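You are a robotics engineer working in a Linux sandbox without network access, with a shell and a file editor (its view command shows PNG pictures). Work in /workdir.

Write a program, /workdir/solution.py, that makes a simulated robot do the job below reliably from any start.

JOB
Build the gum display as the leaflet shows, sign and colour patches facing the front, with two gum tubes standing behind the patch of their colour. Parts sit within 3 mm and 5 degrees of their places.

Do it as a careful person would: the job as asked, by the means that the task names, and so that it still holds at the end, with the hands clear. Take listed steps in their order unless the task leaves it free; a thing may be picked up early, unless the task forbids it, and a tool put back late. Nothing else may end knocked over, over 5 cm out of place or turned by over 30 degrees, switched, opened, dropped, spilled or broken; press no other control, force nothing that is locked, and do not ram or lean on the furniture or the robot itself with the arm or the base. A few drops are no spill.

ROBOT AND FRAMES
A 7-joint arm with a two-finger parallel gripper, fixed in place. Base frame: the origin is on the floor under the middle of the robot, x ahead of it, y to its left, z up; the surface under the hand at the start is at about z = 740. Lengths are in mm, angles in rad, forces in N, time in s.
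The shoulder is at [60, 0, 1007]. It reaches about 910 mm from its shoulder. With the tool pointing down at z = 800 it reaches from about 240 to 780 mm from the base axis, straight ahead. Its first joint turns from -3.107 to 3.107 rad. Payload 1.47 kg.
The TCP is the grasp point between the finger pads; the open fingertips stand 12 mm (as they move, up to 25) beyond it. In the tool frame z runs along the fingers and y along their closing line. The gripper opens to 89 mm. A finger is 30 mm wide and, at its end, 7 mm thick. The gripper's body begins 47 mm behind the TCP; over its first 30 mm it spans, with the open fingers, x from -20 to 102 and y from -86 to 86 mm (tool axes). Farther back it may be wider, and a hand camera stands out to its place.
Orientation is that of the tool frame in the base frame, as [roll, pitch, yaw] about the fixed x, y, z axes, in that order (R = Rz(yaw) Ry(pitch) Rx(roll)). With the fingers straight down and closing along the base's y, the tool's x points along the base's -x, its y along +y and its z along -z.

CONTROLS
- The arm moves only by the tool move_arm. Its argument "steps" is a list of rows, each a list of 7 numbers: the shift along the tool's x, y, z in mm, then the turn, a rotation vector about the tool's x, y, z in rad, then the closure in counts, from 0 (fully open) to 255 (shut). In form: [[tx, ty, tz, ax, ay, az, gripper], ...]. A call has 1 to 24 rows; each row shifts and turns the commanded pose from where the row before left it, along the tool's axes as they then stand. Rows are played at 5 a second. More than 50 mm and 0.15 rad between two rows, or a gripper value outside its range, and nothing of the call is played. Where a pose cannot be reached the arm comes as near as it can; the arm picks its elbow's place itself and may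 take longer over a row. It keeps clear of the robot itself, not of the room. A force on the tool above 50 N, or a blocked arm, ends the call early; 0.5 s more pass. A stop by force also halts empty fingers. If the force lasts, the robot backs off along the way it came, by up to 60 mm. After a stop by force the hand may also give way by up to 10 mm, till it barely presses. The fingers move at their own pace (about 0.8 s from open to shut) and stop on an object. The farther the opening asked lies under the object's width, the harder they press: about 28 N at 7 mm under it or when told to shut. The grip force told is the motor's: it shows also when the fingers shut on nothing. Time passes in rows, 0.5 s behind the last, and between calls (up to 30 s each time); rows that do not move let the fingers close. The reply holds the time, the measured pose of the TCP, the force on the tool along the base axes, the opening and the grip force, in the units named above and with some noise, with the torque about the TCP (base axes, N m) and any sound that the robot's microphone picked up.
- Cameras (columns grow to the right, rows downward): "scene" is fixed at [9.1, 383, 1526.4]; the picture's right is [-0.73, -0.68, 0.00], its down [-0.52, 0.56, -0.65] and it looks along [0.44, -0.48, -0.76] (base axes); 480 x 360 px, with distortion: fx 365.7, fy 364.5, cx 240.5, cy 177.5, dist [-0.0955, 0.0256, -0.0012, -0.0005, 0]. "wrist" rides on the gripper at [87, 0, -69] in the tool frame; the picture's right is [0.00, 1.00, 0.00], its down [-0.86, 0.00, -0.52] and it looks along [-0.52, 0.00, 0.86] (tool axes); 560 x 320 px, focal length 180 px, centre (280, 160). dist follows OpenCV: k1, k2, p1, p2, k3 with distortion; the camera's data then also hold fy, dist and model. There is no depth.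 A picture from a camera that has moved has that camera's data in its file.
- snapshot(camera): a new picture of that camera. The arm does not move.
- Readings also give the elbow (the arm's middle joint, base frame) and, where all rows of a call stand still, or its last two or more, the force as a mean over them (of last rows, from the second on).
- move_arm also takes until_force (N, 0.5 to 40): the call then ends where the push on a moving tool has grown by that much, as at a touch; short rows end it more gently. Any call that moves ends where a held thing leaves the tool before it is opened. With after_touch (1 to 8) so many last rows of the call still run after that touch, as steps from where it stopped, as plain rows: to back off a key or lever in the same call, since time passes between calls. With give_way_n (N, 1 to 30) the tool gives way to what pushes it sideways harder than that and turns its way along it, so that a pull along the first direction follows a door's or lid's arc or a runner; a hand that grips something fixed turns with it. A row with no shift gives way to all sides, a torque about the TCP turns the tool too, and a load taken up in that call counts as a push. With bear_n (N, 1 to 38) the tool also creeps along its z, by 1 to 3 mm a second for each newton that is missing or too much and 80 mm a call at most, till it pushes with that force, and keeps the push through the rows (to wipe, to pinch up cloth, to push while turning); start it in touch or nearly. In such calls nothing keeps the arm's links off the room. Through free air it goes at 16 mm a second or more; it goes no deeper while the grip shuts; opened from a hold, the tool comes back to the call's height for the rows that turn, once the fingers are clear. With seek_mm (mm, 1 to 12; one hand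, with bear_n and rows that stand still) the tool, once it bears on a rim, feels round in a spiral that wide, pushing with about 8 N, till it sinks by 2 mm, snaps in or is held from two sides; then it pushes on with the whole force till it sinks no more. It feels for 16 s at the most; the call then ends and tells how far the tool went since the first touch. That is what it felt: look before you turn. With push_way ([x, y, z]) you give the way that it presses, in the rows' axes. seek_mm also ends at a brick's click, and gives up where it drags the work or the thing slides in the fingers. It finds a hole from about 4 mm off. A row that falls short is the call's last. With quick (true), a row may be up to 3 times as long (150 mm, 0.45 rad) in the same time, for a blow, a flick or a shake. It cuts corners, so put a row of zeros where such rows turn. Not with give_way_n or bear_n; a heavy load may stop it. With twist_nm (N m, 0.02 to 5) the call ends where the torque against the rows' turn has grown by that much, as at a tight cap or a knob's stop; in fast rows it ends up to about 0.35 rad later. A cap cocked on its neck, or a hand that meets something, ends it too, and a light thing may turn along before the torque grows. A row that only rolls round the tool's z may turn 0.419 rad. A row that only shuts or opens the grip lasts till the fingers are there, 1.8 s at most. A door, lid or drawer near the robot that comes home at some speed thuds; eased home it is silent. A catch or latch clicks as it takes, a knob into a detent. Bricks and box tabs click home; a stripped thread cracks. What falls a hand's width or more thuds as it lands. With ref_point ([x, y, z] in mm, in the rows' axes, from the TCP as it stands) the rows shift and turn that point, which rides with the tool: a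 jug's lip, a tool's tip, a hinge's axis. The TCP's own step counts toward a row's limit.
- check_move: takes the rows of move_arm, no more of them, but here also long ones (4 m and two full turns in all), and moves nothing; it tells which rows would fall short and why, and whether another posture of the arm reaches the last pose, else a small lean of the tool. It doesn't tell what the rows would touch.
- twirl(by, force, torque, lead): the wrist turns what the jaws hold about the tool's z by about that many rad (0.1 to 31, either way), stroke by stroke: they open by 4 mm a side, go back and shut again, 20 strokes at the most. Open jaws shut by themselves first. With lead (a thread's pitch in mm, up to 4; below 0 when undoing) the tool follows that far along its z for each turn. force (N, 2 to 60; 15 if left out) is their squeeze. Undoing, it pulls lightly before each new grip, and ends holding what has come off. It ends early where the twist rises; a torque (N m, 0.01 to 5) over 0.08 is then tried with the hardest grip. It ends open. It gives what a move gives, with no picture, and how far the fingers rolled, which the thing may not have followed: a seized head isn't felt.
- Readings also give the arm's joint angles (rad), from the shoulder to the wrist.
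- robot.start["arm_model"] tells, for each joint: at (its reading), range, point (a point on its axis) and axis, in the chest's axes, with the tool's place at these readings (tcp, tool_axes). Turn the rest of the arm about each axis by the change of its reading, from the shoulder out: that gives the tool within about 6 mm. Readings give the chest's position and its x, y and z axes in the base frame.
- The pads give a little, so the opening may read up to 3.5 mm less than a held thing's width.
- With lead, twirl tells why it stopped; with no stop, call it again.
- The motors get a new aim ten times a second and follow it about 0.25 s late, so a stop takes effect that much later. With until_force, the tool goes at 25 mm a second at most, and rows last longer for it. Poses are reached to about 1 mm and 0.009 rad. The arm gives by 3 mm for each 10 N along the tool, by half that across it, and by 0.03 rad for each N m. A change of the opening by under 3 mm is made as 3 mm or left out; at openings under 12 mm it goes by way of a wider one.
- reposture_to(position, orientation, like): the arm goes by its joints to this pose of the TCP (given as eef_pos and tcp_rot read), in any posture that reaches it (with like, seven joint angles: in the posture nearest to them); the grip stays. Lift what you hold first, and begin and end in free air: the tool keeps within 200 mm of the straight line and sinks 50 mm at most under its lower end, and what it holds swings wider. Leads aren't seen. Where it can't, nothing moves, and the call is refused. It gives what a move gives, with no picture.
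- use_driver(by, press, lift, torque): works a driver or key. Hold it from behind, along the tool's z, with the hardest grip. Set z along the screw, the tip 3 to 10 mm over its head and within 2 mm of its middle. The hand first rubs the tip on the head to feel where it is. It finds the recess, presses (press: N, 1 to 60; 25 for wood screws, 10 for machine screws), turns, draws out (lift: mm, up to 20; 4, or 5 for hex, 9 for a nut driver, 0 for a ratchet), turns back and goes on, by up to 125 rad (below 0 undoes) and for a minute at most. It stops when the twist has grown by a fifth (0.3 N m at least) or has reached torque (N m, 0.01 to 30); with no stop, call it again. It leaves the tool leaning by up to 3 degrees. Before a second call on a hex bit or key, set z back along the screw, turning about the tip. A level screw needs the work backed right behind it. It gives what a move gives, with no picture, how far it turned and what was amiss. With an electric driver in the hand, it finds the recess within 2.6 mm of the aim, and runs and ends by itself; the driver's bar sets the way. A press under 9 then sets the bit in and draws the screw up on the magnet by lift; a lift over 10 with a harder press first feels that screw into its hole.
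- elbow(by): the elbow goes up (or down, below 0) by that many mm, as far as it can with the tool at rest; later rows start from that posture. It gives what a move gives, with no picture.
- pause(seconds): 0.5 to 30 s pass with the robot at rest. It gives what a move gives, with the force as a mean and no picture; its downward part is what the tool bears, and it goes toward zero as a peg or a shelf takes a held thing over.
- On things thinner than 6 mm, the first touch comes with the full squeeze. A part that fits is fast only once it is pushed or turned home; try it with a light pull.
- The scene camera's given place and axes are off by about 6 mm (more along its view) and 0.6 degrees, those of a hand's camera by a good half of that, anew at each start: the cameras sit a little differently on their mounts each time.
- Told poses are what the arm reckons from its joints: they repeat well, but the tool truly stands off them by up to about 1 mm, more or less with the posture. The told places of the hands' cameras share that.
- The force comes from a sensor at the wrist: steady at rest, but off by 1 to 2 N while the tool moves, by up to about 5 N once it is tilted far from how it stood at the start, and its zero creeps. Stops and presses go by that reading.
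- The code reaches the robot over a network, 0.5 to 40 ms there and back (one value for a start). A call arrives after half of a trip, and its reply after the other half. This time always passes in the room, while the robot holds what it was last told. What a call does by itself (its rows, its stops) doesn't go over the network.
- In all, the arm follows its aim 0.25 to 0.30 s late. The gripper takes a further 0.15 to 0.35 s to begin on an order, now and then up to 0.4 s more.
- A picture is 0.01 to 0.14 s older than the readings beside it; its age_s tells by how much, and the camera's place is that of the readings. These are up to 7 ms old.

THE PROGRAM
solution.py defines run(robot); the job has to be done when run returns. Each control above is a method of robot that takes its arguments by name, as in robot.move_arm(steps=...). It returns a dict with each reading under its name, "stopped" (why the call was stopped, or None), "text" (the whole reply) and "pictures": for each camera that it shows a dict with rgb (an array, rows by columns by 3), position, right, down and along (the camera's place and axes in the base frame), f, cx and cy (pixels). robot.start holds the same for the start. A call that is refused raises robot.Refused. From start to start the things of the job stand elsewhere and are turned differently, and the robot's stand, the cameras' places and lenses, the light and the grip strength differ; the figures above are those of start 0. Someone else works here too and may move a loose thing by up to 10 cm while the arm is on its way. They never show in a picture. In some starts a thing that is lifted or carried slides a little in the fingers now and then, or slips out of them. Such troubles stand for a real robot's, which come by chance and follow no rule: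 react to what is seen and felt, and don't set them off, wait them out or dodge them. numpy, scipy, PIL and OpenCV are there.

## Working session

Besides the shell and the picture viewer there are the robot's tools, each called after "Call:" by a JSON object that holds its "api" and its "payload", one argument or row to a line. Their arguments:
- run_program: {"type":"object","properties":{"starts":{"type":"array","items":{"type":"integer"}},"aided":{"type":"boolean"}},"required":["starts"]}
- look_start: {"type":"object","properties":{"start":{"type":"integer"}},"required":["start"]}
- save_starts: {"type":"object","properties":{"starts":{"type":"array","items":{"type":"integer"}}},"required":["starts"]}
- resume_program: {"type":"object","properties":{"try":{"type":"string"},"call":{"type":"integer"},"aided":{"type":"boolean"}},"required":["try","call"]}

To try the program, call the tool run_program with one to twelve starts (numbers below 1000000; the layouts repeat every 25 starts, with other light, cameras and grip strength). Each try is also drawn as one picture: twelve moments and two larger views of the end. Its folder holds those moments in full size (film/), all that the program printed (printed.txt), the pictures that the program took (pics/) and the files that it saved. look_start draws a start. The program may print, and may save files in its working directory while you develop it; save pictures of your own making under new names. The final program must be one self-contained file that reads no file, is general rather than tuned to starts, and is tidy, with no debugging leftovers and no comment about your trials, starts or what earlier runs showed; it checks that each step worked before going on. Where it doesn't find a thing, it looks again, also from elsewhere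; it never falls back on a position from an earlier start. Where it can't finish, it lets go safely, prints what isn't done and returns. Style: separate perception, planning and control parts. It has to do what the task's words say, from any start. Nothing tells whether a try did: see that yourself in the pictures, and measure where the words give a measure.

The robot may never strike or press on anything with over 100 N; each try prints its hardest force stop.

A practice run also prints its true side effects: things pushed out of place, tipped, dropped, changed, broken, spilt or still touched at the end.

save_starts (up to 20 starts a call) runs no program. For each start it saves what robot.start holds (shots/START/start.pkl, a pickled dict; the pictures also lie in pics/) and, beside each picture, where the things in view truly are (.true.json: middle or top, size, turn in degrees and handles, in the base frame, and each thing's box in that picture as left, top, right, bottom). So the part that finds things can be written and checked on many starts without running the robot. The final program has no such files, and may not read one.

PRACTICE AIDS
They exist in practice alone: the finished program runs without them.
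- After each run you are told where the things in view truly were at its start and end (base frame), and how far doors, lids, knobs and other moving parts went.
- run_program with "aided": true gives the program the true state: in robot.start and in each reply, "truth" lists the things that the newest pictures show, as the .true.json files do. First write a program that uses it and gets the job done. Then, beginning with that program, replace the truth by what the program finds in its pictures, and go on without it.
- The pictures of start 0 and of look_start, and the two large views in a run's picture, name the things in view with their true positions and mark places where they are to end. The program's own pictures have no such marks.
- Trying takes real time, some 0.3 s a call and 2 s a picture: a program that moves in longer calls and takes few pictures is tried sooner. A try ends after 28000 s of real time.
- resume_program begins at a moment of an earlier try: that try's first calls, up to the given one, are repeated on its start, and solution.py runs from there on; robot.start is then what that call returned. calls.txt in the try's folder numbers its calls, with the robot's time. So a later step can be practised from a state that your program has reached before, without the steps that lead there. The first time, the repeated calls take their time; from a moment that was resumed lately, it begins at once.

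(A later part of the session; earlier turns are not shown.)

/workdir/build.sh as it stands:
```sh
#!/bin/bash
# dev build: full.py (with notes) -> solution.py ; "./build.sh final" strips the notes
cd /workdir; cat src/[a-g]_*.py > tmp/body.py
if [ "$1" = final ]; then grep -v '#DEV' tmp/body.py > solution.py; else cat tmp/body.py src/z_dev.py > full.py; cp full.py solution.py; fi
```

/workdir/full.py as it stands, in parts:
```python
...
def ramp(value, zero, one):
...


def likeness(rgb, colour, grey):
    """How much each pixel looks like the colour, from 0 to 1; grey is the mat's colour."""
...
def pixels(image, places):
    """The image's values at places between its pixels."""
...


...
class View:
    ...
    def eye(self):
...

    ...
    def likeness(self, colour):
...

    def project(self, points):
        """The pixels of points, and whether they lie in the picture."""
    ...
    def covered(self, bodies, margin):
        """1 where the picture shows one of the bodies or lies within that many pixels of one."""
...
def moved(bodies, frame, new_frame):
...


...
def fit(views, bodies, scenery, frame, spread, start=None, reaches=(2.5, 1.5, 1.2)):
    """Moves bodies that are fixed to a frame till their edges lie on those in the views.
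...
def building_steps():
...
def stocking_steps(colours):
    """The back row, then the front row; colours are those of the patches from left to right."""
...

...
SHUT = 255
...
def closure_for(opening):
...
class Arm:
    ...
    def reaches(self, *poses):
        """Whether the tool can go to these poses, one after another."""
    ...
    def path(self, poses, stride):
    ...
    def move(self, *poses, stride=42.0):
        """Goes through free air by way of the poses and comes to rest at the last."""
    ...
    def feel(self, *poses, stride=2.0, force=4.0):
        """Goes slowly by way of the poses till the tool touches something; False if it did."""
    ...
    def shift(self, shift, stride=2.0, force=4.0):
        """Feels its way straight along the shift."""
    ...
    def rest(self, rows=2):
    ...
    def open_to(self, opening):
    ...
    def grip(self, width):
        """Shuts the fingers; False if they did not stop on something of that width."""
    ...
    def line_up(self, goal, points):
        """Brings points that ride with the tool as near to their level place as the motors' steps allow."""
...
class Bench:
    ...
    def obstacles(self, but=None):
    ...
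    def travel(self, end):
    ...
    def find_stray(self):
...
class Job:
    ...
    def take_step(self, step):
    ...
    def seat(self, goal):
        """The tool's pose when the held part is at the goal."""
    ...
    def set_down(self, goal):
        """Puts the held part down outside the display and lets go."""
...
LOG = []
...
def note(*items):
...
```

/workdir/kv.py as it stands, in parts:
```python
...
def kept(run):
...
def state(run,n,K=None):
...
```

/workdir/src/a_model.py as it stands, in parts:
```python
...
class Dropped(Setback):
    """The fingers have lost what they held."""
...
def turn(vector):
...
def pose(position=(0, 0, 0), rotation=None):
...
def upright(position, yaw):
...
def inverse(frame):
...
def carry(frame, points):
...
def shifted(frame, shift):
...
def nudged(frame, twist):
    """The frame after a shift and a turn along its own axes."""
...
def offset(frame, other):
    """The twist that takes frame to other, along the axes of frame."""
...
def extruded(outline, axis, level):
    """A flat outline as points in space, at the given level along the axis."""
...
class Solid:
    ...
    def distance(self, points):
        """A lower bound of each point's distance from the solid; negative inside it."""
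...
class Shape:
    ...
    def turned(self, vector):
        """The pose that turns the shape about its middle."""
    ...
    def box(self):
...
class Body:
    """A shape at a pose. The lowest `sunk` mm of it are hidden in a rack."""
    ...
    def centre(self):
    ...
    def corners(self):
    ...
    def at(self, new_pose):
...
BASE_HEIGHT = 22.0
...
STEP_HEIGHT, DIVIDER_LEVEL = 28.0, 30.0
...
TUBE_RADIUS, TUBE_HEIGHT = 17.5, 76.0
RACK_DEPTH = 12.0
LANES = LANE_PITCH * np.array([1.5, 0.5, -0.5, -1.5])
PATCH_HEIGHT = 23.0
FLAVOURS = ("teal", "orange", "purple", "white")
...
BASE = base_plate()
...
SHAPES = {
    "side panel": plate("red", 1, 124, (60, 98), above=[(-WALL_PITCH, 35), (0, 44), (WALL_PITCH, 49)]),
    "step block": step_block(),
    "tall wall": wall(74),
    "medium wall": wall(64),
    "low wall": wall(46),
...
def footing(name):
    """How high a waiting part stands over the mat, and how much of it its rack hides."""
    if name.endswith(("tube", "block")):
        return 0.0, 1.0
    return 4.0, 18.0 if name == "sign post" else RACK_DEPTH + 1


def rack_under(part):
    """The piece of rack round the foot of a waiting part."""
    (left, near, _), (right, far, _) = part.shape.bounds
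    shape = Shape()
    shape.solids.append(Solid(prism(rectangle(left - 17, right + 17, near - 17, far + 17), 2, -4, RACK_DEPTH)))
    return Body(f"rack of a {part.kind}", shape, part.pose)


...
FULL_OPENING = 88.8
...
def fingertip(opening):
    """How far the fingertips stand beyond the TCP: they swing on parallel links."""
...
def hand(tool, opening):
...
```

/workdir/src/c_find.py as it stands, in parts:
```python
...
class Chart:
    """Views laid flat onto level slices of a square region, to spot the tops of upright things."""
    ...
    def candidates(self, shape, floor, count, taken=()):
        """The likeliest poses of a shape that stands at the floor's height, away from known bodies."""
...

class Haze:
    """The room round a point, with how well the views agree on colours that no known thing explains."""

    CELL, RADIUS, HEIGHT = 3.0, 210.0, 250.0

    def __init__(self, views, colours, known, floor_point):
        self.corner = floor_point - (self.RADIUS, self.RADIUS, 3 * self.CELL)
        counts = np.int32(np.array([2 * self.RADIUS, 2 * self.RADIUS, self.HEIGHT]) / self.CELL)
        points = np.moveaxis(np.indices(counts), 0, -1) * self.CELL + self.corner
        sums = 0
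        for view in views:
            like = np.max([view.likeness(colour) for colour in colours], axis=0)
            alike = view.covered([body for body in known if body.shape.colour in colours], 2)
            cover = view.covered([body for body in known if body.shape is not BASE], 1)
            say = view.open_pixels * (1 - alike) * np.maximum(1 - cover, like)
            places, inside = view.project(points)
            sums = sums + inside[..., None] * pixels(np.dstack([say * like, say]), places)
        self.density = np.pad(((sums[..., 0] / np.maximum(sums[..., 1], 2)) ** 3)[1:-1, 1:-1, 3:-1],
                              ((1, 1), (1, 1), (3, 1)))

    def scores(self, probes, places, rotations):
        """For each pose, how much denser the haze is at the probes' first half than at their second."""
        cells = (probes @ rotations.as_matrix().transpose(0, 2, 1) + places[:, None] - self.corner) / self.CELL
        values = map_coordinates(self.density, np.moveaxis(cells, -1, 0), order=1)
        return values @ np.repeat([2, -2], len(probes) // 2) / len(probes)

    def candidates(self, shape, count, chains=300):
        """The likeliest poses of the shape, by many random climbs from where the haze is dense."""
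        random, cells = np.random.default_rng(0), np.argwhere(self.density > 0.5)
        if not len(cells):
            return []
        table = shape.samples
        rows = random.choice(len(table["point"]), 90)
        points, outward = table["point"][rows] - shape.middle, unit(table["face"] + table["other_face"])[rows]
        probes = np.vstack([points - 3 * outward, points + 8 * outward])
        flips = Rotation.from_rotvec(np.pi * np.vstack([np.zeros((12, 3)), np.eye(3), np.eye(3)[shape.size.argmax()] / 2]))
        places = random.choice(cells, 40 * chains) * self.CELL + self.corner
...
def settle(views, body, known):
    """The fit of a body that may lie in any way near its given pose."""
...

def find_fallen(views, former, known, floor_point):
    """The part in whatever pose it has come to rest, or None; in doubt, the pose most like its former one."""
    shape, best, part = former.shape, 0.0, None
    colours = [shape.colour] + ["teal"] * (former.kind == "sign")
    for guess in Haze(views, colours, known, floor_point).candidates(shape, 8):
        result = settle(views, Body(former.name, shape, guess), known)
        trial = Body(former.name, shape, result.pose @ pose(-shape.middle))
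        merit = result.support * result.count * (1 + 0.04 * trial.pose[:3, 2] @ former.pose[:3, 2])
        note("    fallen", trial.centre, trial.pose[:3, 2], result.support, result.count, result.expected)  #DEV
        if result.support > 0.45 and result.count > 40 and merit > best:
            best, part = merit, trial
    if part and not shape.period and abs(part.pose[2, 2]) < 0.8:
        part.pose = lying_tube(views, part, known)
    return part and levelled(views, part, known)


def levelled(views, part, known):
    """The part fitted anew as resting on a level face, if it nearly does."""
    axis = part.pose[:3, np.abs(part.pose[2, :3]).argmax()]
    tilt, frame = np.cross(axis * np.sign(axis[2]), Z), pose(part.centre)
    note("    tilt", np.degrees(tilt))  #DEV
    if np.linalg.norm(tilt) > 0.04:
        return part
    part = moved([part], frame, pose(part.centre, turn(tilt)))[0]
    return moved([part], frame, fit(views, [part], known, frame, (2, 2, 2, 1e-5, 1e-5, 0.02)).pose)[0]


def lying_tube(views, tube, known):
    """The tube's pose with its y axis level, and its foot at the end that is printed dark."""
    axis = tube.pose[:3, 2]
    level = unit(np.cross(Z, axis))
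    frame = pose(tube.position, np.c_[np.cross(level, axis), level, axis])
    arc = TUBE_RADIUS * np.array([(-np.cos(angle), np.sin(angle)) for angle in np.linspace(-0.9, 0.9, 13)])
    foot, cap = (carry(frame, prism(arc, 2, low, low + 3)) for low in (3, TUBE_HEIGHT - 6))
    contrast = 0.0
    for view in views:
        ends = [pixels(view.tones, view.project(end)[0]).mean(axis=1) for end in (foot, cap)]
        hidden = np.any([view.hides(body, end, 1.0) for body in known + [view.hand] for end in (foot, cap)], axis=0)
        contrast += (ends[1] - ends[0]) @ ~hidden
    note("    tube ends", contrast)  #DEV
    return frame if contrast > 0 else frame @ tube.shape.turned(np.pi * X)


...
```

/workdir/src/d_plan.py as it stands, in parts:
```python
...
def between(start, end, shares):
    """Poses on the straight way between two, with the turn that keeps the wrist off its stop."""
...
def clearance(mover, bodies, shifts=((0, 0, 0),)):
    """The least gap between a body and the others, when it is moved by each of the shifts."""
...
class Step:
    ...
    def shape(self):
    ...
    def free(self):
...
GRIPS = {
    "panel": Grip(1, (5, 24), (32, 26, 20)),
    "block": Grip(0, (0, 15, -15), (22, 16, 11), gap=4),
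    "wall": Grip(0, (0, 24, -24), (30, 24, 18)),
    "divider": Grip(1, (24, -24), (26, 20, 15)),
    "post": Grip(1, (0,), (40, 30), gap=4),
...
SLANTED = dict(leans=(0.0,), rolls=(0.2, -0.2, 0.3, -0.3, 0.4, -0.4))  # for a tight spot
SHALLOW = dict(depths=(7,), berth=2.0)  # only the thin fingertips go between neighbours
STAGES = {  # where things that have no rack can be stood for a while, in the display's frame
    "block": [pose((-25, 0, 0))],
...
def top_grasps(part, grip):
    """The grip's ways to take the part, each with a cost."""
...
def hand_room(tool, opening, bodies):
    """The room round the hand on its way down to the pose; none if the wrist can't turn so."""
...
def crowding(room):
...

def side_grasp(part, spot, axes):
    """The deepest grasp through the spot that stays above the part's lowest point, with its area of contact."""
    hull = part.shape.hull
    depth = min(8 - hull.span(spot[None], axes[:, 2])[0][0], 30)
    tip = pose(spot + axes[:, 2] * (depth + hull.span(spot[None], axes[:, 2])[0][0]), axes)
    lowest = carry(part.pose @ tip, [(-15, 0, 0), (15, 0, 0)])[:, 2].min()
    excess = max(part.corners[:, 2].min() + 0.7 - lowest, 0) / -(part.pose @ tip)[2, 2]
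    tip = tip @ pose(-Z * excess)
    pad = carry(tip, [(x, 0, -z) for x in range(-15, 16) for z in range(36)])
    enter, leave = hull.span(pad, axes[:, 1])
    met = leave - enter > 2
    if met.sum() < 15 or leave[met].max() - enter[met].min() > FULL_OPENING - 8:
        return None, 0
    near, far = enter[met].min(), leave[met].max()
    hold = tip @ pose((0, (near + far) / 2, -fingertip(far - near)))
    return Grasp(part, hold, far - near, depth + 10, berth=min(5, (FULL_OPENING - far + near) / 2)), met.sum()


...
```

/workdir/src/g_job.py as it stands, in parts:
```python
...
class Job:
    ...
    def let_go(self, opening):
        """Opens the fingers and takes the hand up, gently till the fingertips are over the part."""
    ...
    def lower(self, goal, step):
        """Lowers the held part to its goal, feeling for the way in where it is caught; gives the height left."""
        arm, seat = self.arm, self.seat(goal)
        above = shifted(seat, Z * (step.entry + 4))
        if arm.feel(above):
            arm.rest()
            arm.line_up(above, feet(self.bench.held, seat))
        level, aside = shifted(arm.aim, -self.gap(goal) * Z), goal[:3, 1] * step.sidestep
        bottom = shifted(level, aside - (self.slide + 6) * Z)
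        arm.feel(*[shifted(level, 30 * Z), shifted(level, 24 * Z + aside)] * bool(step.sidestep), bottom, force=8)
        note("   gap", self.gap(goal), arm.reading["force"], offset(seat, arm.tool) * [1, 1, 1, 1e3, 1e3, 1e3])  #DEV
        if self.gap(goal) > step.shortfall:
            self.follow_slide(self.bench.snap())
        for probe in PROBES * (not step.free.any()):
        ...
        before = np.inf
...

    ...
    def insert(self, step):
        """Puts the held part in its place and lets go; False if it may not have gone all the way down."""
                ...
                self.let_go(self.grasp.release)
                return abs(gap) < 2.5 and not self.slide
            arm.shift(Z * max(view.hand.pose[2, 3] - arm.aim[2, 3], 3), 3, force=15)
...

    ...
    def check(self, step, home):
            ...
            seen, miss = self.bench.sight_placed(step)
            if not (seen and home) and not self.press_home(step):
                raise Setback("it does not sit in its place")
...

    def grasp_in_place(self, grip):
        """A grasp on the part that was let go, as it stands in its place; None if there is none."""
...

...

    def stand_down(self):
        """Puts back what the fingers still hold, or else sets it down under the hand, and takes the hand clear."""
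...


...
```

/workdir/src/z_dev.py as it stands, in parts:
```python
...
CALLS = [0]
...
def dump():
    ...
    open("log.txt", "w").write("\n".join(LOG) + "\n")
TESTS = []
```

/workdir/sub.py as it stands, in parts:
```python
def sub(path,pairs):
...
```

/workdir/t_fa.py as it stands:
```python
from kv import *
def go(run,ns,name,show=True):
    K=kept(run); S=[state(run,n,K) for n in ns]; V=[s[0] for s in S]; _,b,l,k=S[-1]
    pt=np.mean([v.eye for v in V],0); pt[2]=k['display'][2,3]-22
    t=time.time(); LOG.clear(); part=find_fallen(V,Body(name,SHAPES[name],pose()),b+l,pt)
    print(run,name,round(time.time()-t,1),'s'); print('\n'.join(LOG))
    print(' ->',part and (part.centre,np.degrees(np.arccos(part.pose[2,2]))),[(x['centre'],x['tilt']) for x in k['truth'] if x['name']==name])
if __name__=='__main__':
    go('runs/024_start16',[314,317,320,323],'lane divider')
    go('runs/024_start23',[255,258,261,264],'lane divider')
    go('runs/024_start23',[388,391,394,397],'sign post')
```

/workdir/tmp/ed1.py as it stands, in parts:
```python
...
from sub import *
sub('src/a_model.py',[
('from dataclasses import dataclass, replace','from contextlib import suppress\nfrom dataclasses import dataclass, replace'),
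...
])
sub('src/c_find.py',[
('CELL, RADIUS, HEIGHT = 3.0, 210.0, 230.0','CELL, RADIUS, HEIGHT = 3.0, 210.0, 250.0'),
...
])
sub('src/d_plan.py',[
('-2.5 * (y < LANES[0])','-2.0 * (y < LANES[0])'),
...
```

```bash
cd /workdir && export OMP_NUM_THREADS=1 OPENBLAS_NUM_THREADS=1 && cat > tmp/ed2.py <<'EOF'
import sys; sys.path.insert(0,'.')
from sub import *
between('src/c_find.py','class Haze:','    def scores(self',
'''class Haze:
    """The room round a point, with how well the views agree on colours that no known thing explains."""

    CELL, RADIUS, HEIGHT = 3.0, 210.0, 180.0

    def __init__(self, views, colours, known, floor_point):
        self.corner = floor_point - (self.RADIUS, self.RADIUS, 3 * self.CELL)
        counts = np.int32(np.array([2 * self.RADIUS, 2 * self.RADIUS, self.HEIGHT]) / self.CELL)
        points = np.moveaxis(np.indices(counts), 0, -1) * self.CELL + self.corner
        parts, sums = [body for body in known if body.shape is not BASE], 0
        for view in views:
            like = ramp(np.max([view.likeness(colour) for colour in colours], axis=0), 0, 0.4 if "black" in colours else 1)
            alike, cover = view.covered([body for body in parts if body.shape.colour in colours], 2), view.covered(parts, 1)
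            if BASE.colour in colours:
                alike = np.maximum(alike, view.covered([body for body in known if body.shape is BASE], 2) - cover)
            say = view.open_pixels * (1 - alike) * np.maximum(1 - cover, like)
            places, inside = view.project(points)
            sums = sums + inside[..., None] * pixels(np.dstack([say * like, say]), places)
        self.density = np.pad(((sums[..., 0] / np.maximum(sums[..., 1], 2)) ** 3)[1:-1, 1:-1, 3:-1],
                              ((1, 1), (1, 1), (3, 1)))
        ground = np.full(counts[:2], floor_point[2])
        for body in known:
            top = body.corners[:, 2].max()
            local = carry(inverse(body.pose), extruded(points[:, :, 0, :2].reshape(-1, 2), 2, body.centre[2]))
            under = body.shape.box.distance(local).reshape(ground.shape) < 25
            ground[under] = np.maximum(ground[under], top)
        self.headroom = points[..., 2] - ground[..., None]

''')
sub('src/c_find.py',[
('''        return values @ np.repeat([2, -2], len(probes) // 2) / len(probes)
''','''        afloat = map_coordinates(self.headroom, (places - self.corner).T / self.CELL, order=0, mode="nearest") > 42
        return values @ np.repeat([2, -2], len(probes) // 2) / len(probes) - afloat
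'''),
('np.argwhere(self.density > 0.5)','np.argwhere((self.density > 0.35) & (self.headroom < 42))'),
('''    colours = [shape.colour] + ["teal"] * (former.kind == "sign")
    for guess in Haze(views, colours, known, floor_point).candidates(shape, 8):
''','''    colours = [shape.colour] + ["teal"] * (former.kind == "sign")
    chart, alike = Chart(views, floor_point, Haze.RADIUS), [body for body in known if body.shape is shape]
    guesses = [former.pose] + Haze(views, colours, known, floor_point).candidates(shape, 10)
    for level in (2, BASE_HEIGHT - 3, BASE_HEIGHT + STEP_HEIGHT):
        guesses += chart.candidates(shape, floor_point[2] + level, 1, alike)
    for guess in guesses:
'''),
('result.support > 0.45 and result.count > 40','result.support > 0.5 and result.count > 40'),
])
sub('src/d_plan.py',[
('SHALLOW = dict(depths=(7,), berth=2.0)  # only the thin fingertips go between neighbours\n',
 'SHALLOW = dict(depths=(7,), leans=(0.0, 0.2, -0.2), berth=2.0)  # only the thin fingertips go between neighbours\nTOUCHING = dict(depths=(0,), berth=0.0)  # for pressing on the top\n'),
('def side_grasp(part','''def grasps_in_place(part, grip, others):
    """The grasps that leave the hand room on a part that is to stay where it is, best first."""
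    options = [(cost + crowding(room), grasp) for cost, grasp in top_grasps(part, grip)
               if (room := hand_room(grasp.tool, grasp.opening, others)) > 0.3]
    return [grasp for _, grasp in sorted(options, key=lambda option: option[0])]


def side_grasp(part'''),
])
between('src/g_job.py','    def grasp_in_place(','    def stand_down(',
'''    def grasp_in_place(self, style):
        """A grasp in that style on the part that was let go, as it stands in its place; None if there is none."""
        part = self.bench.stray
        grasps = grasps_in_place(part, replace(GRIPS[part.kind], **style), self.bench.obstacles(part))
        return next((grasp for grasp in grasps if self.arm.reaches(grasp.above, grasp.tool)), None)

    def press_home(self):
        """Presses on the top of the part that was let go; False if the top isn't where it belongs."""
        arm, bench, grasp = self.arm, self.bench, self.grasp_in_place(TOUCHING)
        if not grasp:
            return False
        arm.closure = SHUT
        bench.travel(grasp.above)
        touched = not arm.feel(shifted(grasp.tool, -8 * Z), force=6)
        room = clearance(hand(arm.tool, 0), [bench.stray])
        note("   PRESS", touched, room)  #DEV
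        arm.move(grasp.above)
        return touched and abs(room) < 2.5

    def set_right(self, step, miss):
        """Moves a part that stands beside its place by that miss; False if the hand has no room for it."""
        arm, bench, grasp = self.arm, self.bench, self.grasp_in_place(SHALLOW if step.free.all() else {})
        note("   SET RIGHT", miss, bool(grasp))  #DEV
        if not grasp:
            return False
        start = shifted(grasp.tool, bench.display[:3, :2] @ miss)
        arm.closure = closure_for(grasp.opening)
        bench.travel(shifted(start, Z * (grasp.depth + 12)))
        if arm.feel(start) and arm.grip(grasp.width):
            end = shifted(nudged(grasp.tool, offset(start, arm.tool) * (1, 0, 1, 0, 1, 0)), 3 * Z)
            arm.feel(shifted(start, 3 * Z), end, stride=1.5, force=15)
            arm.rest()
            arm.line_up(end, [(0, 0, fingertip(grasp.width))])
            note("   shifted", offset(end, arm.tool) * [1, 1, 1, 1e3, 1e3, 1e3])  #DEV
            arm.shift(-4.5 * Z, 1, force=3)
        self.let_go(grasp.release)
        return True

''')
sub('src/g_job.py',[
('not self.press_home(step)','not self.press_home()'),
('''bool(step.sidestep), bottom, force=8)''','''bool(step.sidestep), bottom,
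                 force=4 if step.free.all() else 8)'''),
('return abs(gap) < 2.5 and not self.slide','return step.free.all() or abs(gap) < 2.5 and not self.slide'),
])
open('t_fa.py','w').write('''from kv import *
def go(run,ns,name,show=True,use_former=False,K=None):
    K=K or kept(run); S=[state(run,n,K) for n in ns]; V=[s[0] for s in S]; _,b,l,k=S[-1]
    racks=[rack_under(Body('x',[s for n_,s in SHAPES.items() if n_.split()[-1]==n.split()[-1]][0],p)) for n,p in k.get('racks',[])]
    A=sum(np.eye(3)-np.outer(v.place[:3,2],v.place[:3,2]) for v in V); pt=np.linalg.solve(A,sum((np.eye(3)-np.outer(v.place[:3,2],v.place[:3,2]))@v.eye for v in V))
    pt[2]=k['display'][2,3]-22
    former=Body(name,SHAPES[name],k['stray'][1] if use_former else pose())
    t=time.time(); LOG.clear(); part=find_fallen(V,former,b+l+racks,pt)
    print(run,name,round(time.time()-t,1),'s')
    if show: print('\\n'.join(x for x in LOG if 'guess' not in x or show>1))
    print(' ->',part and (part.centre,round(np.degrees(np.arccos(min(part.pose[2,2],1))),1)),[(x['centre'],x['tilt']) for x in k['truth'] if x['name']==name])
    return part,V,b+l+racks
if __name__=='__main__':
    go('runs/025_start16',[132,135,138,141],'step block')
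    go('runs/025_start6',[510,513,516,519],'white gum tube')
    go('runs/024_start16',[314,317,320,323],'lane divider',0)
    go('runs/024_start23',[255,258,261,264],'lane divider',0)
    go('runs/024_start23',[388,391,394,397],'sign post',0)
''')
EOF
python tmp/ed2.py && ./build.sh && awk '/SETBACK it does not sit/{f=1} f' runs/025_start6/log.txt | grep -m5 "snap"; grep -A5 -m1 "SETBACK it does not sit" runs/025_start6/log.txt; python t_fa.py
```

```text
   snap 510
   snap 513
   snap 516
   snap 519
   snap 523
SETBACK it does not sit in its place
   snap 510
   snap 513
   snap 516
   snap 519
    guess [745.71 339.56 787.3 ] [0.   0.25 0.97] 0.67
runs/025_start16 step block 3.8 s
    fallen [ 0.  0. 14.] [0. 0. 1.] 0.01 0 86
    fallen [ 480.27 -149.39  775.15] [ 0.95 -0.01  0.3 ] 0.33 138 336
    fallen [ 471.76 -144.33  775.37] [-0.06 -0.1   0.99] 0.48 196 407
    fallen [ 465.79 -151.29  766.63] [ 0.34 -0.01  0.94] 0.24 114 381
    fallen [ 474.21 -147.41  763.78] [-0.95 -0.07 -0.3 ] 0.17 49 286
    fallen [ 476.78 -143.36  767.83] [1.   0.03 0.02] 0.31 101 306
    fallen [ 472.52 -150.17  769.07] [ 0.01 -0.06 -1.  ] 0.22 76 288
    fallen [ 475.82 -111.84  759.14] [-0.26  0.05  0.97] 0.21 71 204
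    fallen [ 469.6  -146.37  784.37] [ 0.02 -0.01 -1.  ] 0.84 268 318
    fallen [ 469.4  -149.21  787.35] [-1.   -0.    0.09] 0.18 63 329
    fallen [ 475.25 -151.57  779.57] [0.98 0.03 0.2 ] 0.25 80 327
    fallen [ 469.14 -153.42  758.47] [ 0.   -0.02  1.  ] 0.24 102 274
    fallen [ 469.58 -146.31  784.05] [-0.02  0.    1.  ] 0.79 329 414
    fallen [ 470.38 -140.84  812.37] [ 0.19 -0.02  0.98] 0.22 120 491
    tilt [ 0.27  1.04 -0.  ]
 -> (array([ 469.31, -146.43,  784.01]), np.float64(0.0)) [([469.0, -146.0, 785.0], 0)]
runs/025_start6 white gum tube 3.3 s
    fallen [ 0.  0. 38.] [0. 0. 1.] 0.01 0 164
    fallen [556.74 317.96 835.8 ] [-0.01  0.02 -1.  ] 0.92 141 149
    fallen [557.62 317.24 841.35] [-0.    0.01  1.  ] 0.52 91 155
    fallen [557.55 316.87 861.23] [-0.02  0.01  1.  ] 0.41 88 191
    fallen [556.57 317.74 835.72] [-0.02  0.02 -1.  ] 0.91 141 149
    fallen [743.68 337.95 787.71] [-0.05  0.2   0.98] 0.28 71 201
    fallen [747.63 308.54 773.37] [ 0.15 -0.96  0.24] 0.18 56 286
    fallen [560.43 308.99 840.36] [ 0.09 -0.22 -0.97] 0.6 108 175
    fallen [747.59 321.81 766.57] [-0.34  0.94 -0.02] 0.3 97 299
    fallen [744.92 338.07 785.58] [ 0.04 -0.22 -0.97] 0.31 66 199
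    fallen [746.93 247.38 758.41] [0.1  0.97 0.23] 0.09 29 257
    fallen [689.75 476.27 788.93] [-0.03  0.05  1.  ] 0.41 72 169
    fallen [682.79 465.72 803.92] [-0.06  0.09  0.99] 0.45 81 181
    fallen [556.68 318.03 835.74] [ 0.01 -0.02  1.  ] 0.96 144 149
    tilt [-1.43 -0.76  0.  ]
 -> (array([557.15, 317.13, 835.77]), np.float64(0.0)) []
runs/024_start16 lane divider 1.1 s
 -> None [([495.0, -98.0, 825.0], 0), ([495.0, -145.0, 825.0], 0), ([477.0, -421.0, 767.0], 90)]
runs/024_start23 lane divider 3.9 s
 -> (array([615.1 , 228.14, 785.03]), np.float64(6.0)) [([419.0, 422.0, 825.0], 0), ([615.0, 228.0, 783.0], 6), ([631.0, 192.0, 777.0], 0)]
runs/024_start23 sign post 3.3 s
 -> (array([350.5 , 555.31, 821.76]), np.float64(0.0)) [([293.0, 612.0, 820.0], 0), ([350.0, 555.0, 820.0], 0)]
```

```bash
cd /workdir && export OMP_NUM_THREADS=1 OPENBLAS_NUM_THREADS=1 && cat > tmp/ed3.py <<'EOF'
import sys; sys.path.insert(0,'.')
from sub import *
sub('src/a_model.py',[('RACK_DEPTH = 12.0\n','RACK_FLOOR, RACK_DEPTH = 4.0, 12.0\nLEVELS = np.array([0, RACK_FLOOR, RACK_FLOOR + RACK_DEPTH, BASE_HEIGHT, BASE_HEIGHT + STEP_HEIGHT])  # over the mat\n'),
('    return 4.0, 18.0 if','    return RACK_FLOOR, 18.0 if'),
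(', 2, -4, RACK_DEPTH)))',', 2, -RACK_FLOOR, RACK_DEPTH)))'),
])
between('src/c_find.py','def find_fallen(','def lying_tube(',
'''def find_fallen(views, former, known, floor_point):
    """The part in whatever pose it has come to rest, or None; in doubt, the pose most like its former one."""
    shape, best, part = former.shape, 0.0, None
    colours = [shape.colour] + ["teal"] * (former.kind == "sign")
    chart, alike = Chart(views, floor_point, Haze.RADIUS), [body for body in known if body.shape is shape]
    guesses = [former.pose] + Haze(views, colours, known, floor_point).candidates(shape, 10)
    for level in LEVELS[1:]:
        guesses += chart.candidates(shape, floor_point[2] + level - 2, 1, alike)
    for guess in guesses:
        if guess[2, 2] < -0.5 and former.kind in ("tube", "block", "sign"):  # their outlines have no up and down
            guess = guess @ shape.turned(np.pi * X)
        result = settle(views, Body(former.name, shape, guess), known)
        trial = Body(former.name, shape, result.pose @ pose(-shape.middle))
        merit = result.support * result.count * (1 + 0.04 * trial.pose[:3, 2] @ former.pose[:3, 2])
        note("    fallen", trial.centre, trial.pose[:3, 2], result.support, result.count, result.expected)  #DEV
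        if result.support > 0.5 and result.count > 40 and merit > best:
            best, part = merit, trial
    if part and not shape.period and part.pose[2, 2] < 0.8:
        part.pose = lying_tube(views, part, known)
    return part and levelled(views, part, known, floor_point[2] + LEVELS)


def levelled(views, part, known, levels):
    """The part fitted anew as resting on a face, if it nearly does, and on one of the levels, if it is near one."""
    axis = part.pose[:3, np.abs(part.pose[2, :3]).argmax()]
    tilt, frame = np.cross(axis * np.sign(axis[2]), Z), pose(part.centre)
    if np.linalg.norm(tilt) > 0.04:
        return part
    part = moved([part], frame, pose(part.centre, turn(tilt)))[0]
    rise = min(levels - part.corners[:, 2].min(), key=abs)
    note("    tilt", np.degrees(tilt), "rise", rise)  #DEV
    part = part.at(shifted(part.pose, Z * rise * (abs(rise) < 2.5)))
    return moved([part], frame, fit(views, [part], known, frame, (2, 2, 0.1, 1e-5, 1e-5, 0.02)).pose)[0]


''')
s=open('src/z_dev.py').read().replace('TESTS = []\n','')
open('src/z_dev.py','w').write(s+'''class Done(Exception): pass
def dev_tests(job):
    arm, bench = job.arm, job.bench
    steps = building_steps() + stocking_steps(FLAVOURS)
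    for name, point, roll, yaw in TESTS:
        step = next(s for s in steps if s.name == name)
        first = [True]
        def insert(step):
            if first[0]:
                first[0] = False
                frame = bench.display @ upright(np.array(point) - BASE_HEIGHT * Z, yaw) @ pose((0, 0, 0), turn(np.array(roll)))
                bench.travel(job.seat(frame))
                arm.open_to(FULL_OPENING); arm.rest(4)
                raise Dropped("TEST DROP")
            job.set_down(job.grasp.part.pose)
            bench.find_stray()
            raise Done()
        job.insert = insert
        try:
            job.take_step(step)
        except Done:
            print("RECOVERED", name, CALLS[0])
        except Trouble as trouble:
            print("FAILED", name, trouble, CALLS[0]); job.stand_down(); bench.stray = None
        dump()
exec(open("/workdir/tests.py").read()) if False else None
TESTS = []
''')
sub('src/z_dev.py',[('exec(open("/workdir/tests.py").read()) if False else None\n','')])
sub('build.sh',[('src/z_dev.py >','src/z_dev.py tests.py >')])
open('tests.py','w').write('''TESTS = [("white gum tube", (-170, -10, 25), (0, -0.7, 0), 0.3),
 ("sign post", (-120, 0, 15), (0, -0.4, 0), 0.2),
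 ("lane divider", (-170, 0, 35), (0.5, 0, 0), 0.1),
]
''')
EOF
python tmp/ed3.py && ./build.sh && python -c "import full"
```

```text
(no output)
```

Call:
{"api": "run_program", "payload": {
  "starts": [0,6],
  "aided": true
}}

```text
start 0: the program ran to its end; ended at 309 s after 193 calls; force stops 0; side effects: none; picture: runs/026_start0/film.png
truly, at the start (base frame, mm): side panel middle [482.0, -235.0, 802.0], turned -90.0 degrees; side panel middle [482.0, -349.0, 802.0], turned -90.0 degrees; step block middle [462.0, 184.0, 763.0], turned -90.0 degrees; low wall middle [280.0, 157.0, 776.0], turned -90.0 degrees; medium wall middle [356.0, 157.0, 785.0], turned -90.0 degrees; tall wall middle [318.0, 157.0, 790.0], turned -90.0 degrees; lane divider middle [482.0, -197.0, 777.0], turned -90.0 degrees; lane divider middle [482.0, -273.0, 777.0], turned -90.0 degrees; lane divider middle [482.0, -311.0, 777.0], turned -90.0 degrees; sign post middle [540.0, 225.0, 820.0], turned -90.0 degrees; sign post middle [540.0, 145.0, 820.0], turned -90.0 degrees; header sign middle [394.0, 157.0, 789.0], turned -90.0 degrees; teal gum tube middle [358.0, -198.0, 787.0], turned -55.0 degrees; teal gum tube middle [290.0, -266.0, 787.0], turned -106.0 degrees; orange gum tube middle [358.0, -334.0, 787.0], turned -21.0 degrees; orange gum tube middle [298.0, -112.0, 787.0], turned -33.0 degrees
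truly, at the end (base frame, mm): side panel middle [482.0, -235.0, 802.0], turned -90.0 degrees; side panel middle [482.0, -349.0, 802.0], turned -90.0 degrees; step block middle [462.0, 184.0, 763.0], turned -90.0 degrees; low wall middle [280.0, 157.0, 776.0], turned -90.0 degrees; medium wall middle [356.0, 157.0, 785.0], turned -90.0 degrees; tall wall middle [318.0, 157.0, 790.0], turned -90.0 degrees; lane divider middle [482.0, -197.0, 777.0], turned -90.0 degrees; lane divider middle [482.0, -273.0, 777.0], turned -90.0 degrees; lane divider middle [482.0, -311.0, 777.0], turned -90.0 degrees; sign post middle [540.0, 225.0, 820.0], turned -90.0 degrees; sign post middle [295.0, -58.0, 755.0], turned -81.0 degrees; header sign middle [394.0, 157.0, 789.0], turned -90.0 degrees; teal gum tube middle [358.0, -198.0, 787.0], turned -55.0 degrees; teal gum tube middle [290.0, -266.0, 787.0], turned -106.0 degrees; orange gum tube middle [358.0, -334.0, 787.0], turned -21.0 degrees; orange gum tube middle [298.0, -112.0, 787.0], turned -33.0 degrees
white gum tube: TEST DROP
white gum tube: it had to be moved before it could be taken the right way
RECOVERED white gum tube 162
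sign post: TEST DROP
FAILED sign post the hand has no room to take the sign post 188
FAILED lane divider the hand has no room to take the lane divider 191

start 6: the program ran to its end; ended at 344 s after 246 calls; force stops 0; side effects: none; picture: runs/026_start6/film.png
truly, at the start (base frame, mm): side panel middle [613.0, 210.0, 802.0], turned -45.0 degrees; side panel middle [694.0, 130.0, 802.0], turned -45.0 degrees; step block middle [303.0, 492.0, 763.0], turned -45.0 degrees; low wall middle [193.0, 344.0, 776.0], turned -45.0 degrees; medium wall middle [247.0, 398.0, 785.0], turned -45.0 degrees; tall wall middle [220.0, 371.0, 790.0], turned -45.0 degrees; lane divider middle [586.0, 237.0, 777.0], turned -45.0 degrees; lane divider middle [640.0, 183.0, 777.0], turned -45.0 degrees; lane divider middle [667.0, 156.0, 777.0], turned -45.0 degrees; sign post middle [329.0, 576.0, 820.0], turned -45.0 degrees; sign post middle [385.0, 520.0, 820.0], turned -45.0 degrees; header sign middle [274.0, 425.0, 789.0], turned -45.0 degrees; teal gum tube middle [499.0, 149.0, 787.0], turned -10.0 degrees; teal gum tube middle [499.0, 52.0, 787.0], turned -61.0 degrees; orange gum tube middle [595.0, 52.0, 787.0], turned 24.0 degrees; orange gum tube middle [395.0, 159.0, 787.0], turned -1.0 degrees
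truly, at the end (base frame, mm): side panel middle [613.0, 210.0, 802.0], turned -45.0 degrees; side panel middle [694.0, 130.0, 802.0], turned -45.0 degrees; step block middle [303.0, 492.0, 763.0], turned -45.0 degrees; low wall middle [193.0, 344.0, 776.0], turned -45.0 degrees; medium wall middle [247.0, 398.0, 785.0], turned -45.0 degrees; tall wall middle [220.0, 371.0, 790.0], turned -45.0 degrees; lane divider middle [586.0, 237.0, 777.0], turned -45.0 degrees; lane divider middle [640.0, 183.0, 777.0], turned -45.0 degrees; lane divider middle [667.0, 156.0, 777.0], turned -45.0 degrees; sign post middle [329.0, 576.0, 820.0], turned -45.0 degrees; sign post middle [365.0, 200.0, 755.0], turned -29.0 degrees; header sign middle [274.0, 425.0, 789.0], turned -45.0 degrees; teal gum tube middle [499.0, 149.0, 787.0], turned -10.0 degrees; teal gum tube middle [499.0, 52.0, 787.0], turned -61.0 degrees; orange gum tube middle [595.0, 52.0, 787.0], turned 24.0 degrees; orange gum tube middle [417.0, 136.0, 787.0], turned 8.0 degrees
white gum tube: TEST DROP
white gum tube: things have been moved
white gum tube: it had to be moved before it could be taken the right way
RECOVERED white gum tube 212
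sign post: TEST DROP
FAILED sign post the hand has no room to take the sign post 241
FAILED lane divider the hand has no room to take the lane divider 244
```

```bash
cd /workdir && for r in 0 6; do awk '/===== white/{f=1} f' runs/026_start$r/log.txt | grep -v "opened\|  see\|guess\|fallen.* 0\.[0-4][0-9]* [0-9]* [0-9]*$" | cut -c1-190 | head -90; echo -----; done
```

```text
===== white gum tube [ 24.   -71.25  28.  ] call 64
grasp 0 [-4.84  0.   79.88] width 34.6 from [ 0.19 -0.07 -0.98] to [ 0.2   0.   -0.98] [ 0. -0.  1.] [15.   13.06]
   snap 67
   at grasp [ 0.19  0.1  -1.01 -2.25  3.38  1.6 ]
   closed 35.1 28.3 [0.3, 0.2, 0.1]
   snap 71
   held [-0.45  0.11 -0.   -2.88 -0.89  0.08] 0.75 37
move error [-106.14  -24.68   93.37  186.17  293.31 -201.74]
DROPPED at [306.1 -95.2 968.6] from [ 358.59 -129.86  748.4 ]
move error [ -16.76   35.24  137.19  212.29 -228.72 -252.8 ]
   snap 82
   snap 85
   snap 88
   snap 91
    fallen [364.16 -71.11 765.59] [-0.83 -0.56 -0.02] 0.93 257 271
    fallen [364.14 -71.02 765.57] [0.83 0.56 0.02] 0.96 263 271
    fallen [363.56 -72.12 769.38] [-0.81 -0.58  0.13] 0.67 188 274
    tube ends 1990.95
    tilt [-0.76  1.13  0.  ] rise -0.38
found white gum tube [-163.07  -47.82   -4.71  -26.7    87.1    26.66] [363.99 -71.01 765.21]
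unwound [-0.192, -0.396, -0.017, 2.105, -0.007, 1.435, -0.028] None
grasp 0 [-13.32   0.    51.32] width 34.42 from [-0.59 -0.4  -0.71] to [-0.71 -0.   -0.71] [ 0. -0.  1.] 
   snap 97
   at grasp [-0.69 -0.14 -0.13 -4.15 -3.77  2.57]
   closed 34.3 27.4 [0.3, -0.4, -0.1]
   snap 101
   held [ 0.22 -0.12 -0.   -0.   -0.01  0.4 ] 0.88 31
   snap 107
   stopped: 113 stopped in row 5: touch [ 366.4 -114.5  800.9] [0.4, 0.2, 0.7] 34.3
   gap 1.3 [0.4, 0.2, 0.7] [-0.91 -0.08 -0.93  2.56  5.44  2.98]
SETBACK it had to be moved before it could be taken the right way
   snap 120
   snap 123
move error [-1.01  0.76 -0.71  1.59 -3.   -1.3 ]
   snap 127
   snap 130
    fallen [ 354.32 -115.09  786.06] [-0.    0.01  1.  ] 0.88 202 225
    fallen [ 354.39 -115.05  786.04] [-0.  0.  1.] 0.88 206 228
    fallen [ 354.34 -115.07  786.05] [-0.    0.01  1.  ] 0.88 203 225
    fallen [ 281.24 -195.65  785.97] [-0.01  0.    1.  ] 0.97 72 72
    tilt [ 0.28  0.19 -0.  ] rise -0.16
found white gum tube [-141.34  -70.41  -22.01   -0.01   -0.02  -56.56] [ 354.3  -114.89  785.89]
grasp 0 [-4.84  0.   79.88] width 34.6 from [ 0.19 -0.06 -0.98] to [ 0.2   0.   -0.98] [ 0. -0.  1.] [15. 15.]
   snap 133
   at grasp [-0.5   0.47 -0.85 -0.9  -1.19  5.23]
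   closed 34.8 28.1 [-0.1, 0.5, 0.3]
   snap 137
   held [-0.11 -0.4   0.01 -0.72 -1.28  0.03] 0.66 32
   snap 142
   slide 0.0 0.91 0.0
   stopped: 147 stopped in row 5: touch [ 349.3 -112.8  828.7] [0.1, -0.2, 0.3] 34.8
   gap 0.01 [0.1, -0.2, 0.3] [ 0.55 -0.41  0.1   0.22 -1.28 -2.5 ]
   snap 153
   snap 156
   snap 159
   snap 162
    fallen [ 354.68 -114.68  786.3 ] [-0.  0.  1.] 0.9 207 225
    fallen [ 354.65 -114.61  786.31] [0. 0. 1.] 0.92 208 225
    fallen [ 354.69 -114.67  786.29] [-0.  0.  1.] 0.9 207 225
    fallen [ 280.01 -195.3   786.49] [ 0.02 -0.01  1.  ] 0.64 68 95
    tilt [ 0.17 -0.02  0.  ] rise -0.43
found white gum tube [-140.96  -70.03  -21.97   -0.01   -0.02  -59.86] [ 354.68 -114.51  785.94]
===== sign post [ 76. -75. -14.] call 162
grasp 0 [  0.     0.   119.99] width 16.0 from [ 0.  0. -1.] to [-0.  0. -1.] [ 0. -0.  1.] [15. 15.]
   snap 165
   at grasp [ 0.17  1.11  0.9  -3.97 -1.21  2.83]
   closed 15.9 27.8 [0.0, 0.0, 0.6]
   snap 169
   held [-0.9  -0.62 -0.02 -0.78 -6.36  0.74] 0.76 54
DROPPED at [328.2 -55.1 871.8] from [539.98 145.85 751.91]
   snap 177
   snap 180
   snap 183
   snap 186
    fallen [295.93 -58.24 754.22] [0.99 0.16 0.  ] 0.95 174 174
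    fallen [295.99 -58.12 754.46] [-0.99 -0.16  0.  ] 0.95 207 208
    fallen [296.38 -58.04 752.33] [0.99 0.16 0.02] 0.67 93 138
    fallen [295.96 -58.8  753.32] [ 0.99  0.16 -0.01] 0.94 136 136
    fallen [294.27 -58.36 756.98] [-0.99 -0.16  0.02] 0.67 133 197
    fallen [296.17 -59.08 754.75] [ 0.99  0.16 -0.01] 0.86 113 130
    fallen [296.12 -58.05 754.96] [-0.99 -0.16 -0.  ] 0.95 206 207
    fallen [295.99 -58.74 753.58] [-0.99 -0.16  0.  ] 0.95 142 142
    fallen [272.56 -62.59 753.58] [ 0.99  0.16 -0.  ] 0.58 116 141
found sign post [-132.94   -2.79  -15.48   10.16  -89.46    4.24] [295.99 -58.12 754.46]
unwound [-0.051, -0.396, -0.003, 2.108, -0.003, 1.433, 0.0] None
===== lane divider [ 0.  47.5 30. ] call 189
unwound [-0.047, -0.396, -0.007, 2.105, -0.005, 1.435, -0.002] None
-----
===== white gum tube [ 24.   -71.25  28.  ] call 62
grasp 0 [-4.84  0.   79.88] width 34.6 from [ 0.18  0.08 -0.98] to [ 0.14  0.14 -0.98] [-0.  0.  1.] [15.  12.1]
   snap 65
   at grasp [-0.11 -0.62 -0.13 -3.07 -0.55 -4.93]
   closed 34.9 28.0 [-0.3, 0.5, 0.7]
   snap 69
   held [ 0.02  0.24  0.01 -1.33 -1.25  0.01] 0.73 44
DROPPED at [348.2 177.9 832.1] from [451.46 196.04 748.92]
   snap 78
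   snap 81
   snap 84
    fallen [341.37 170.74 767.24] [0.56 0.82 0.11] 0.84 184 216
    fallen [341.47 170.78 767.35] [-0.56 -0.82 -0.11] 0.83 182 218
    fallen [325.75 147.65 757.21] [-0.5  -0.87 -0.01] 0.55 122 218
    fallen [454.25  96.7  787.98] [ 0.08 -0.09  0.99] 0.9 120 127
    tube ends 2506.38
found white gum tube [-195.31  -19.28    0.75  128.33   12.51 -114.77] [341.47 170.78 767.35]
move error [-0.17  1.23  0.4   1.5  -0.02  4.76]
unwound [0.569, -0.372, 0.016, 2.089, 0.007, 1.426, 0.072] None
grasp 9 [-13.32   0.    60.32] width 34.42 from [ 0.44  0.65 -0.62] to [ 0.5  -0.5  -0.71] [-0.  0.  1.] 
   snap 103
gone white gum tube [451.44  99.95 748.79]
   snap 106
   snap 109
   snap 112
move error [-0.68 -0.56  1.02  2.27 -1.   -1.6 ]
   snap 116
    white gum tube [458.    94.18 748.79] -0.0 0.89 85
    white gum tube [587.44  17.07 748.72] -0.0 0.26 45
    white gum tube [565.19  32.57 748.72] 0.0 0.25 52
found white gum tube [-203.34 -162.96  -22.08    0.03   -0.02  -44.68] [458.    94.18 786.79]
gone orange gum tube [395.81 158.93 748.86]
   snap 119
   snap 122
   snap 125
   snap 128
    orange gum tube [426.2  125.51 748.72] -0.0 0.34 49
    orange gum tube [411.56 135.68 748.73] -0.0 0.31 41
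    orange gum tube [574.95  71.91 748.72] 0.0 0.24 39
   snap 135
   snap 138
   snap 141
    fallen [417.19 136.42 787.23] [ 0.47 -0.49  0.73] 0.75 177 225
    fallen [417.15 136.36 787.22] [ 0.48 -0.49  0.73] 0.77 175 226
    fallen [424.12 129.97 773.84] [ 0.68 -0.66  0.33] 0.5 107 214
    fallen [422.68 130.95 775.02] [-0.65  0.66 -0.37] 0.54 124 216
    tube ends 836.79
found orange gum tube [-202.55  -78.38  -11.45   33.74   33.47  -85.77] [417.15 136.36 787.22]
SETBACK things have been moved
unwound [0.532, -0.375, 0.016, 2.087, 0.003, 1.429, 0.072] None
grasp 0 [-13.32   0.    51.32] width 34.42 from [ 0.42  0.66 -0.62] to [ 0.    0.71 -0.71] [-0.  0.  1.] 
move error [-0.5   0.83 -0.95  0.18 -4.37  0.26]
   snap 147
   at grasp [-0.07  0.2  -0.44  3.8  -1.68  2.34]
   closed 33.9 27.5 [-0.2, 0.8, 0.6]
   snap 151
   held [ 1.83 -0.21 -0.01 -0.02  0.03 -0.22] 0.29 10
   snap 157
   stopped: 162 stopped in row 3: touch [344.7 197.3 802. ] [0.0, -0.1, 1.6] 33.9
   gap 3.24 [0.0, -0.1, 1.6] [-2.13 -0.62 -2.45 -4.25  4.58  2.69]
SETBACK it had to be moved before it could be taken the right way
   snap 168
   snap 171
   snap 174
   snap 177
    fallen [344.37 217.15 786.94] [-0.  0.  1.] 0.84 197 226
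    fallen [344.38 217.12 787.01] [-0.  0.  1.] 0.85 201 226
    fallen [344.37 217.16 786.93] [-0.  0.  1.] 0.84 197 226
    fallen [456.46  95.98 788.43] [ 0.02 -0.07  1.  ] 0.86 126 144
    tilt [ 0.2   0.26 -0.  ] rise -0.27
found white gum tube [-197.72    4.51  -22.04    0.01   -0.03   51.27] [344.25 217.22 786.76]
grasp 0 [-4.84  0.   79.88] width 34.6 from [ 0.17  0.11 -0.98] to [ 0.14  0.14 -0.98] [-0.  0.  1.] [15. 15.]
   snap 180
   at grasp [-0.47  0.47  0.04 -2.49 -6.3  -3.96]
   closed 34.9 27.4 [-0.2, 0.8, 0.4]
   snap 184
   held [-0.44  0.    0.01 -2.52 -1.8   0.01] 0.56 37
   snap 189
   slide 0.0 0.9 0.0
   line up 0.58
   stopped: 197 stopped in row 5: touch [339.3 214.2 828.4] [-0.4, 0.8, 0.5] 34.9
   gap -0.27 [-0.4, 0.8, 0.5] [ 0.28 -0.16  0.34 -0.02 -1.79 -3.48]
   snap 203
   snap 206
   snap 209
   snap 212
    fallen [343.62 217.37 786.98] [-0.    0.01  1.  ] 0.85 196 226
    fallen [343.7  217.38 786.93] [-0.01  0.    1.  ] 0.85 195 222
    tilt [ 0.3   0.23 -0.  ] rise -0.24
found white gum tube [-198.02    5.25  -22.06    0.02   -0.02  -12.26] [343.52 217.54 786.74]
-----
```

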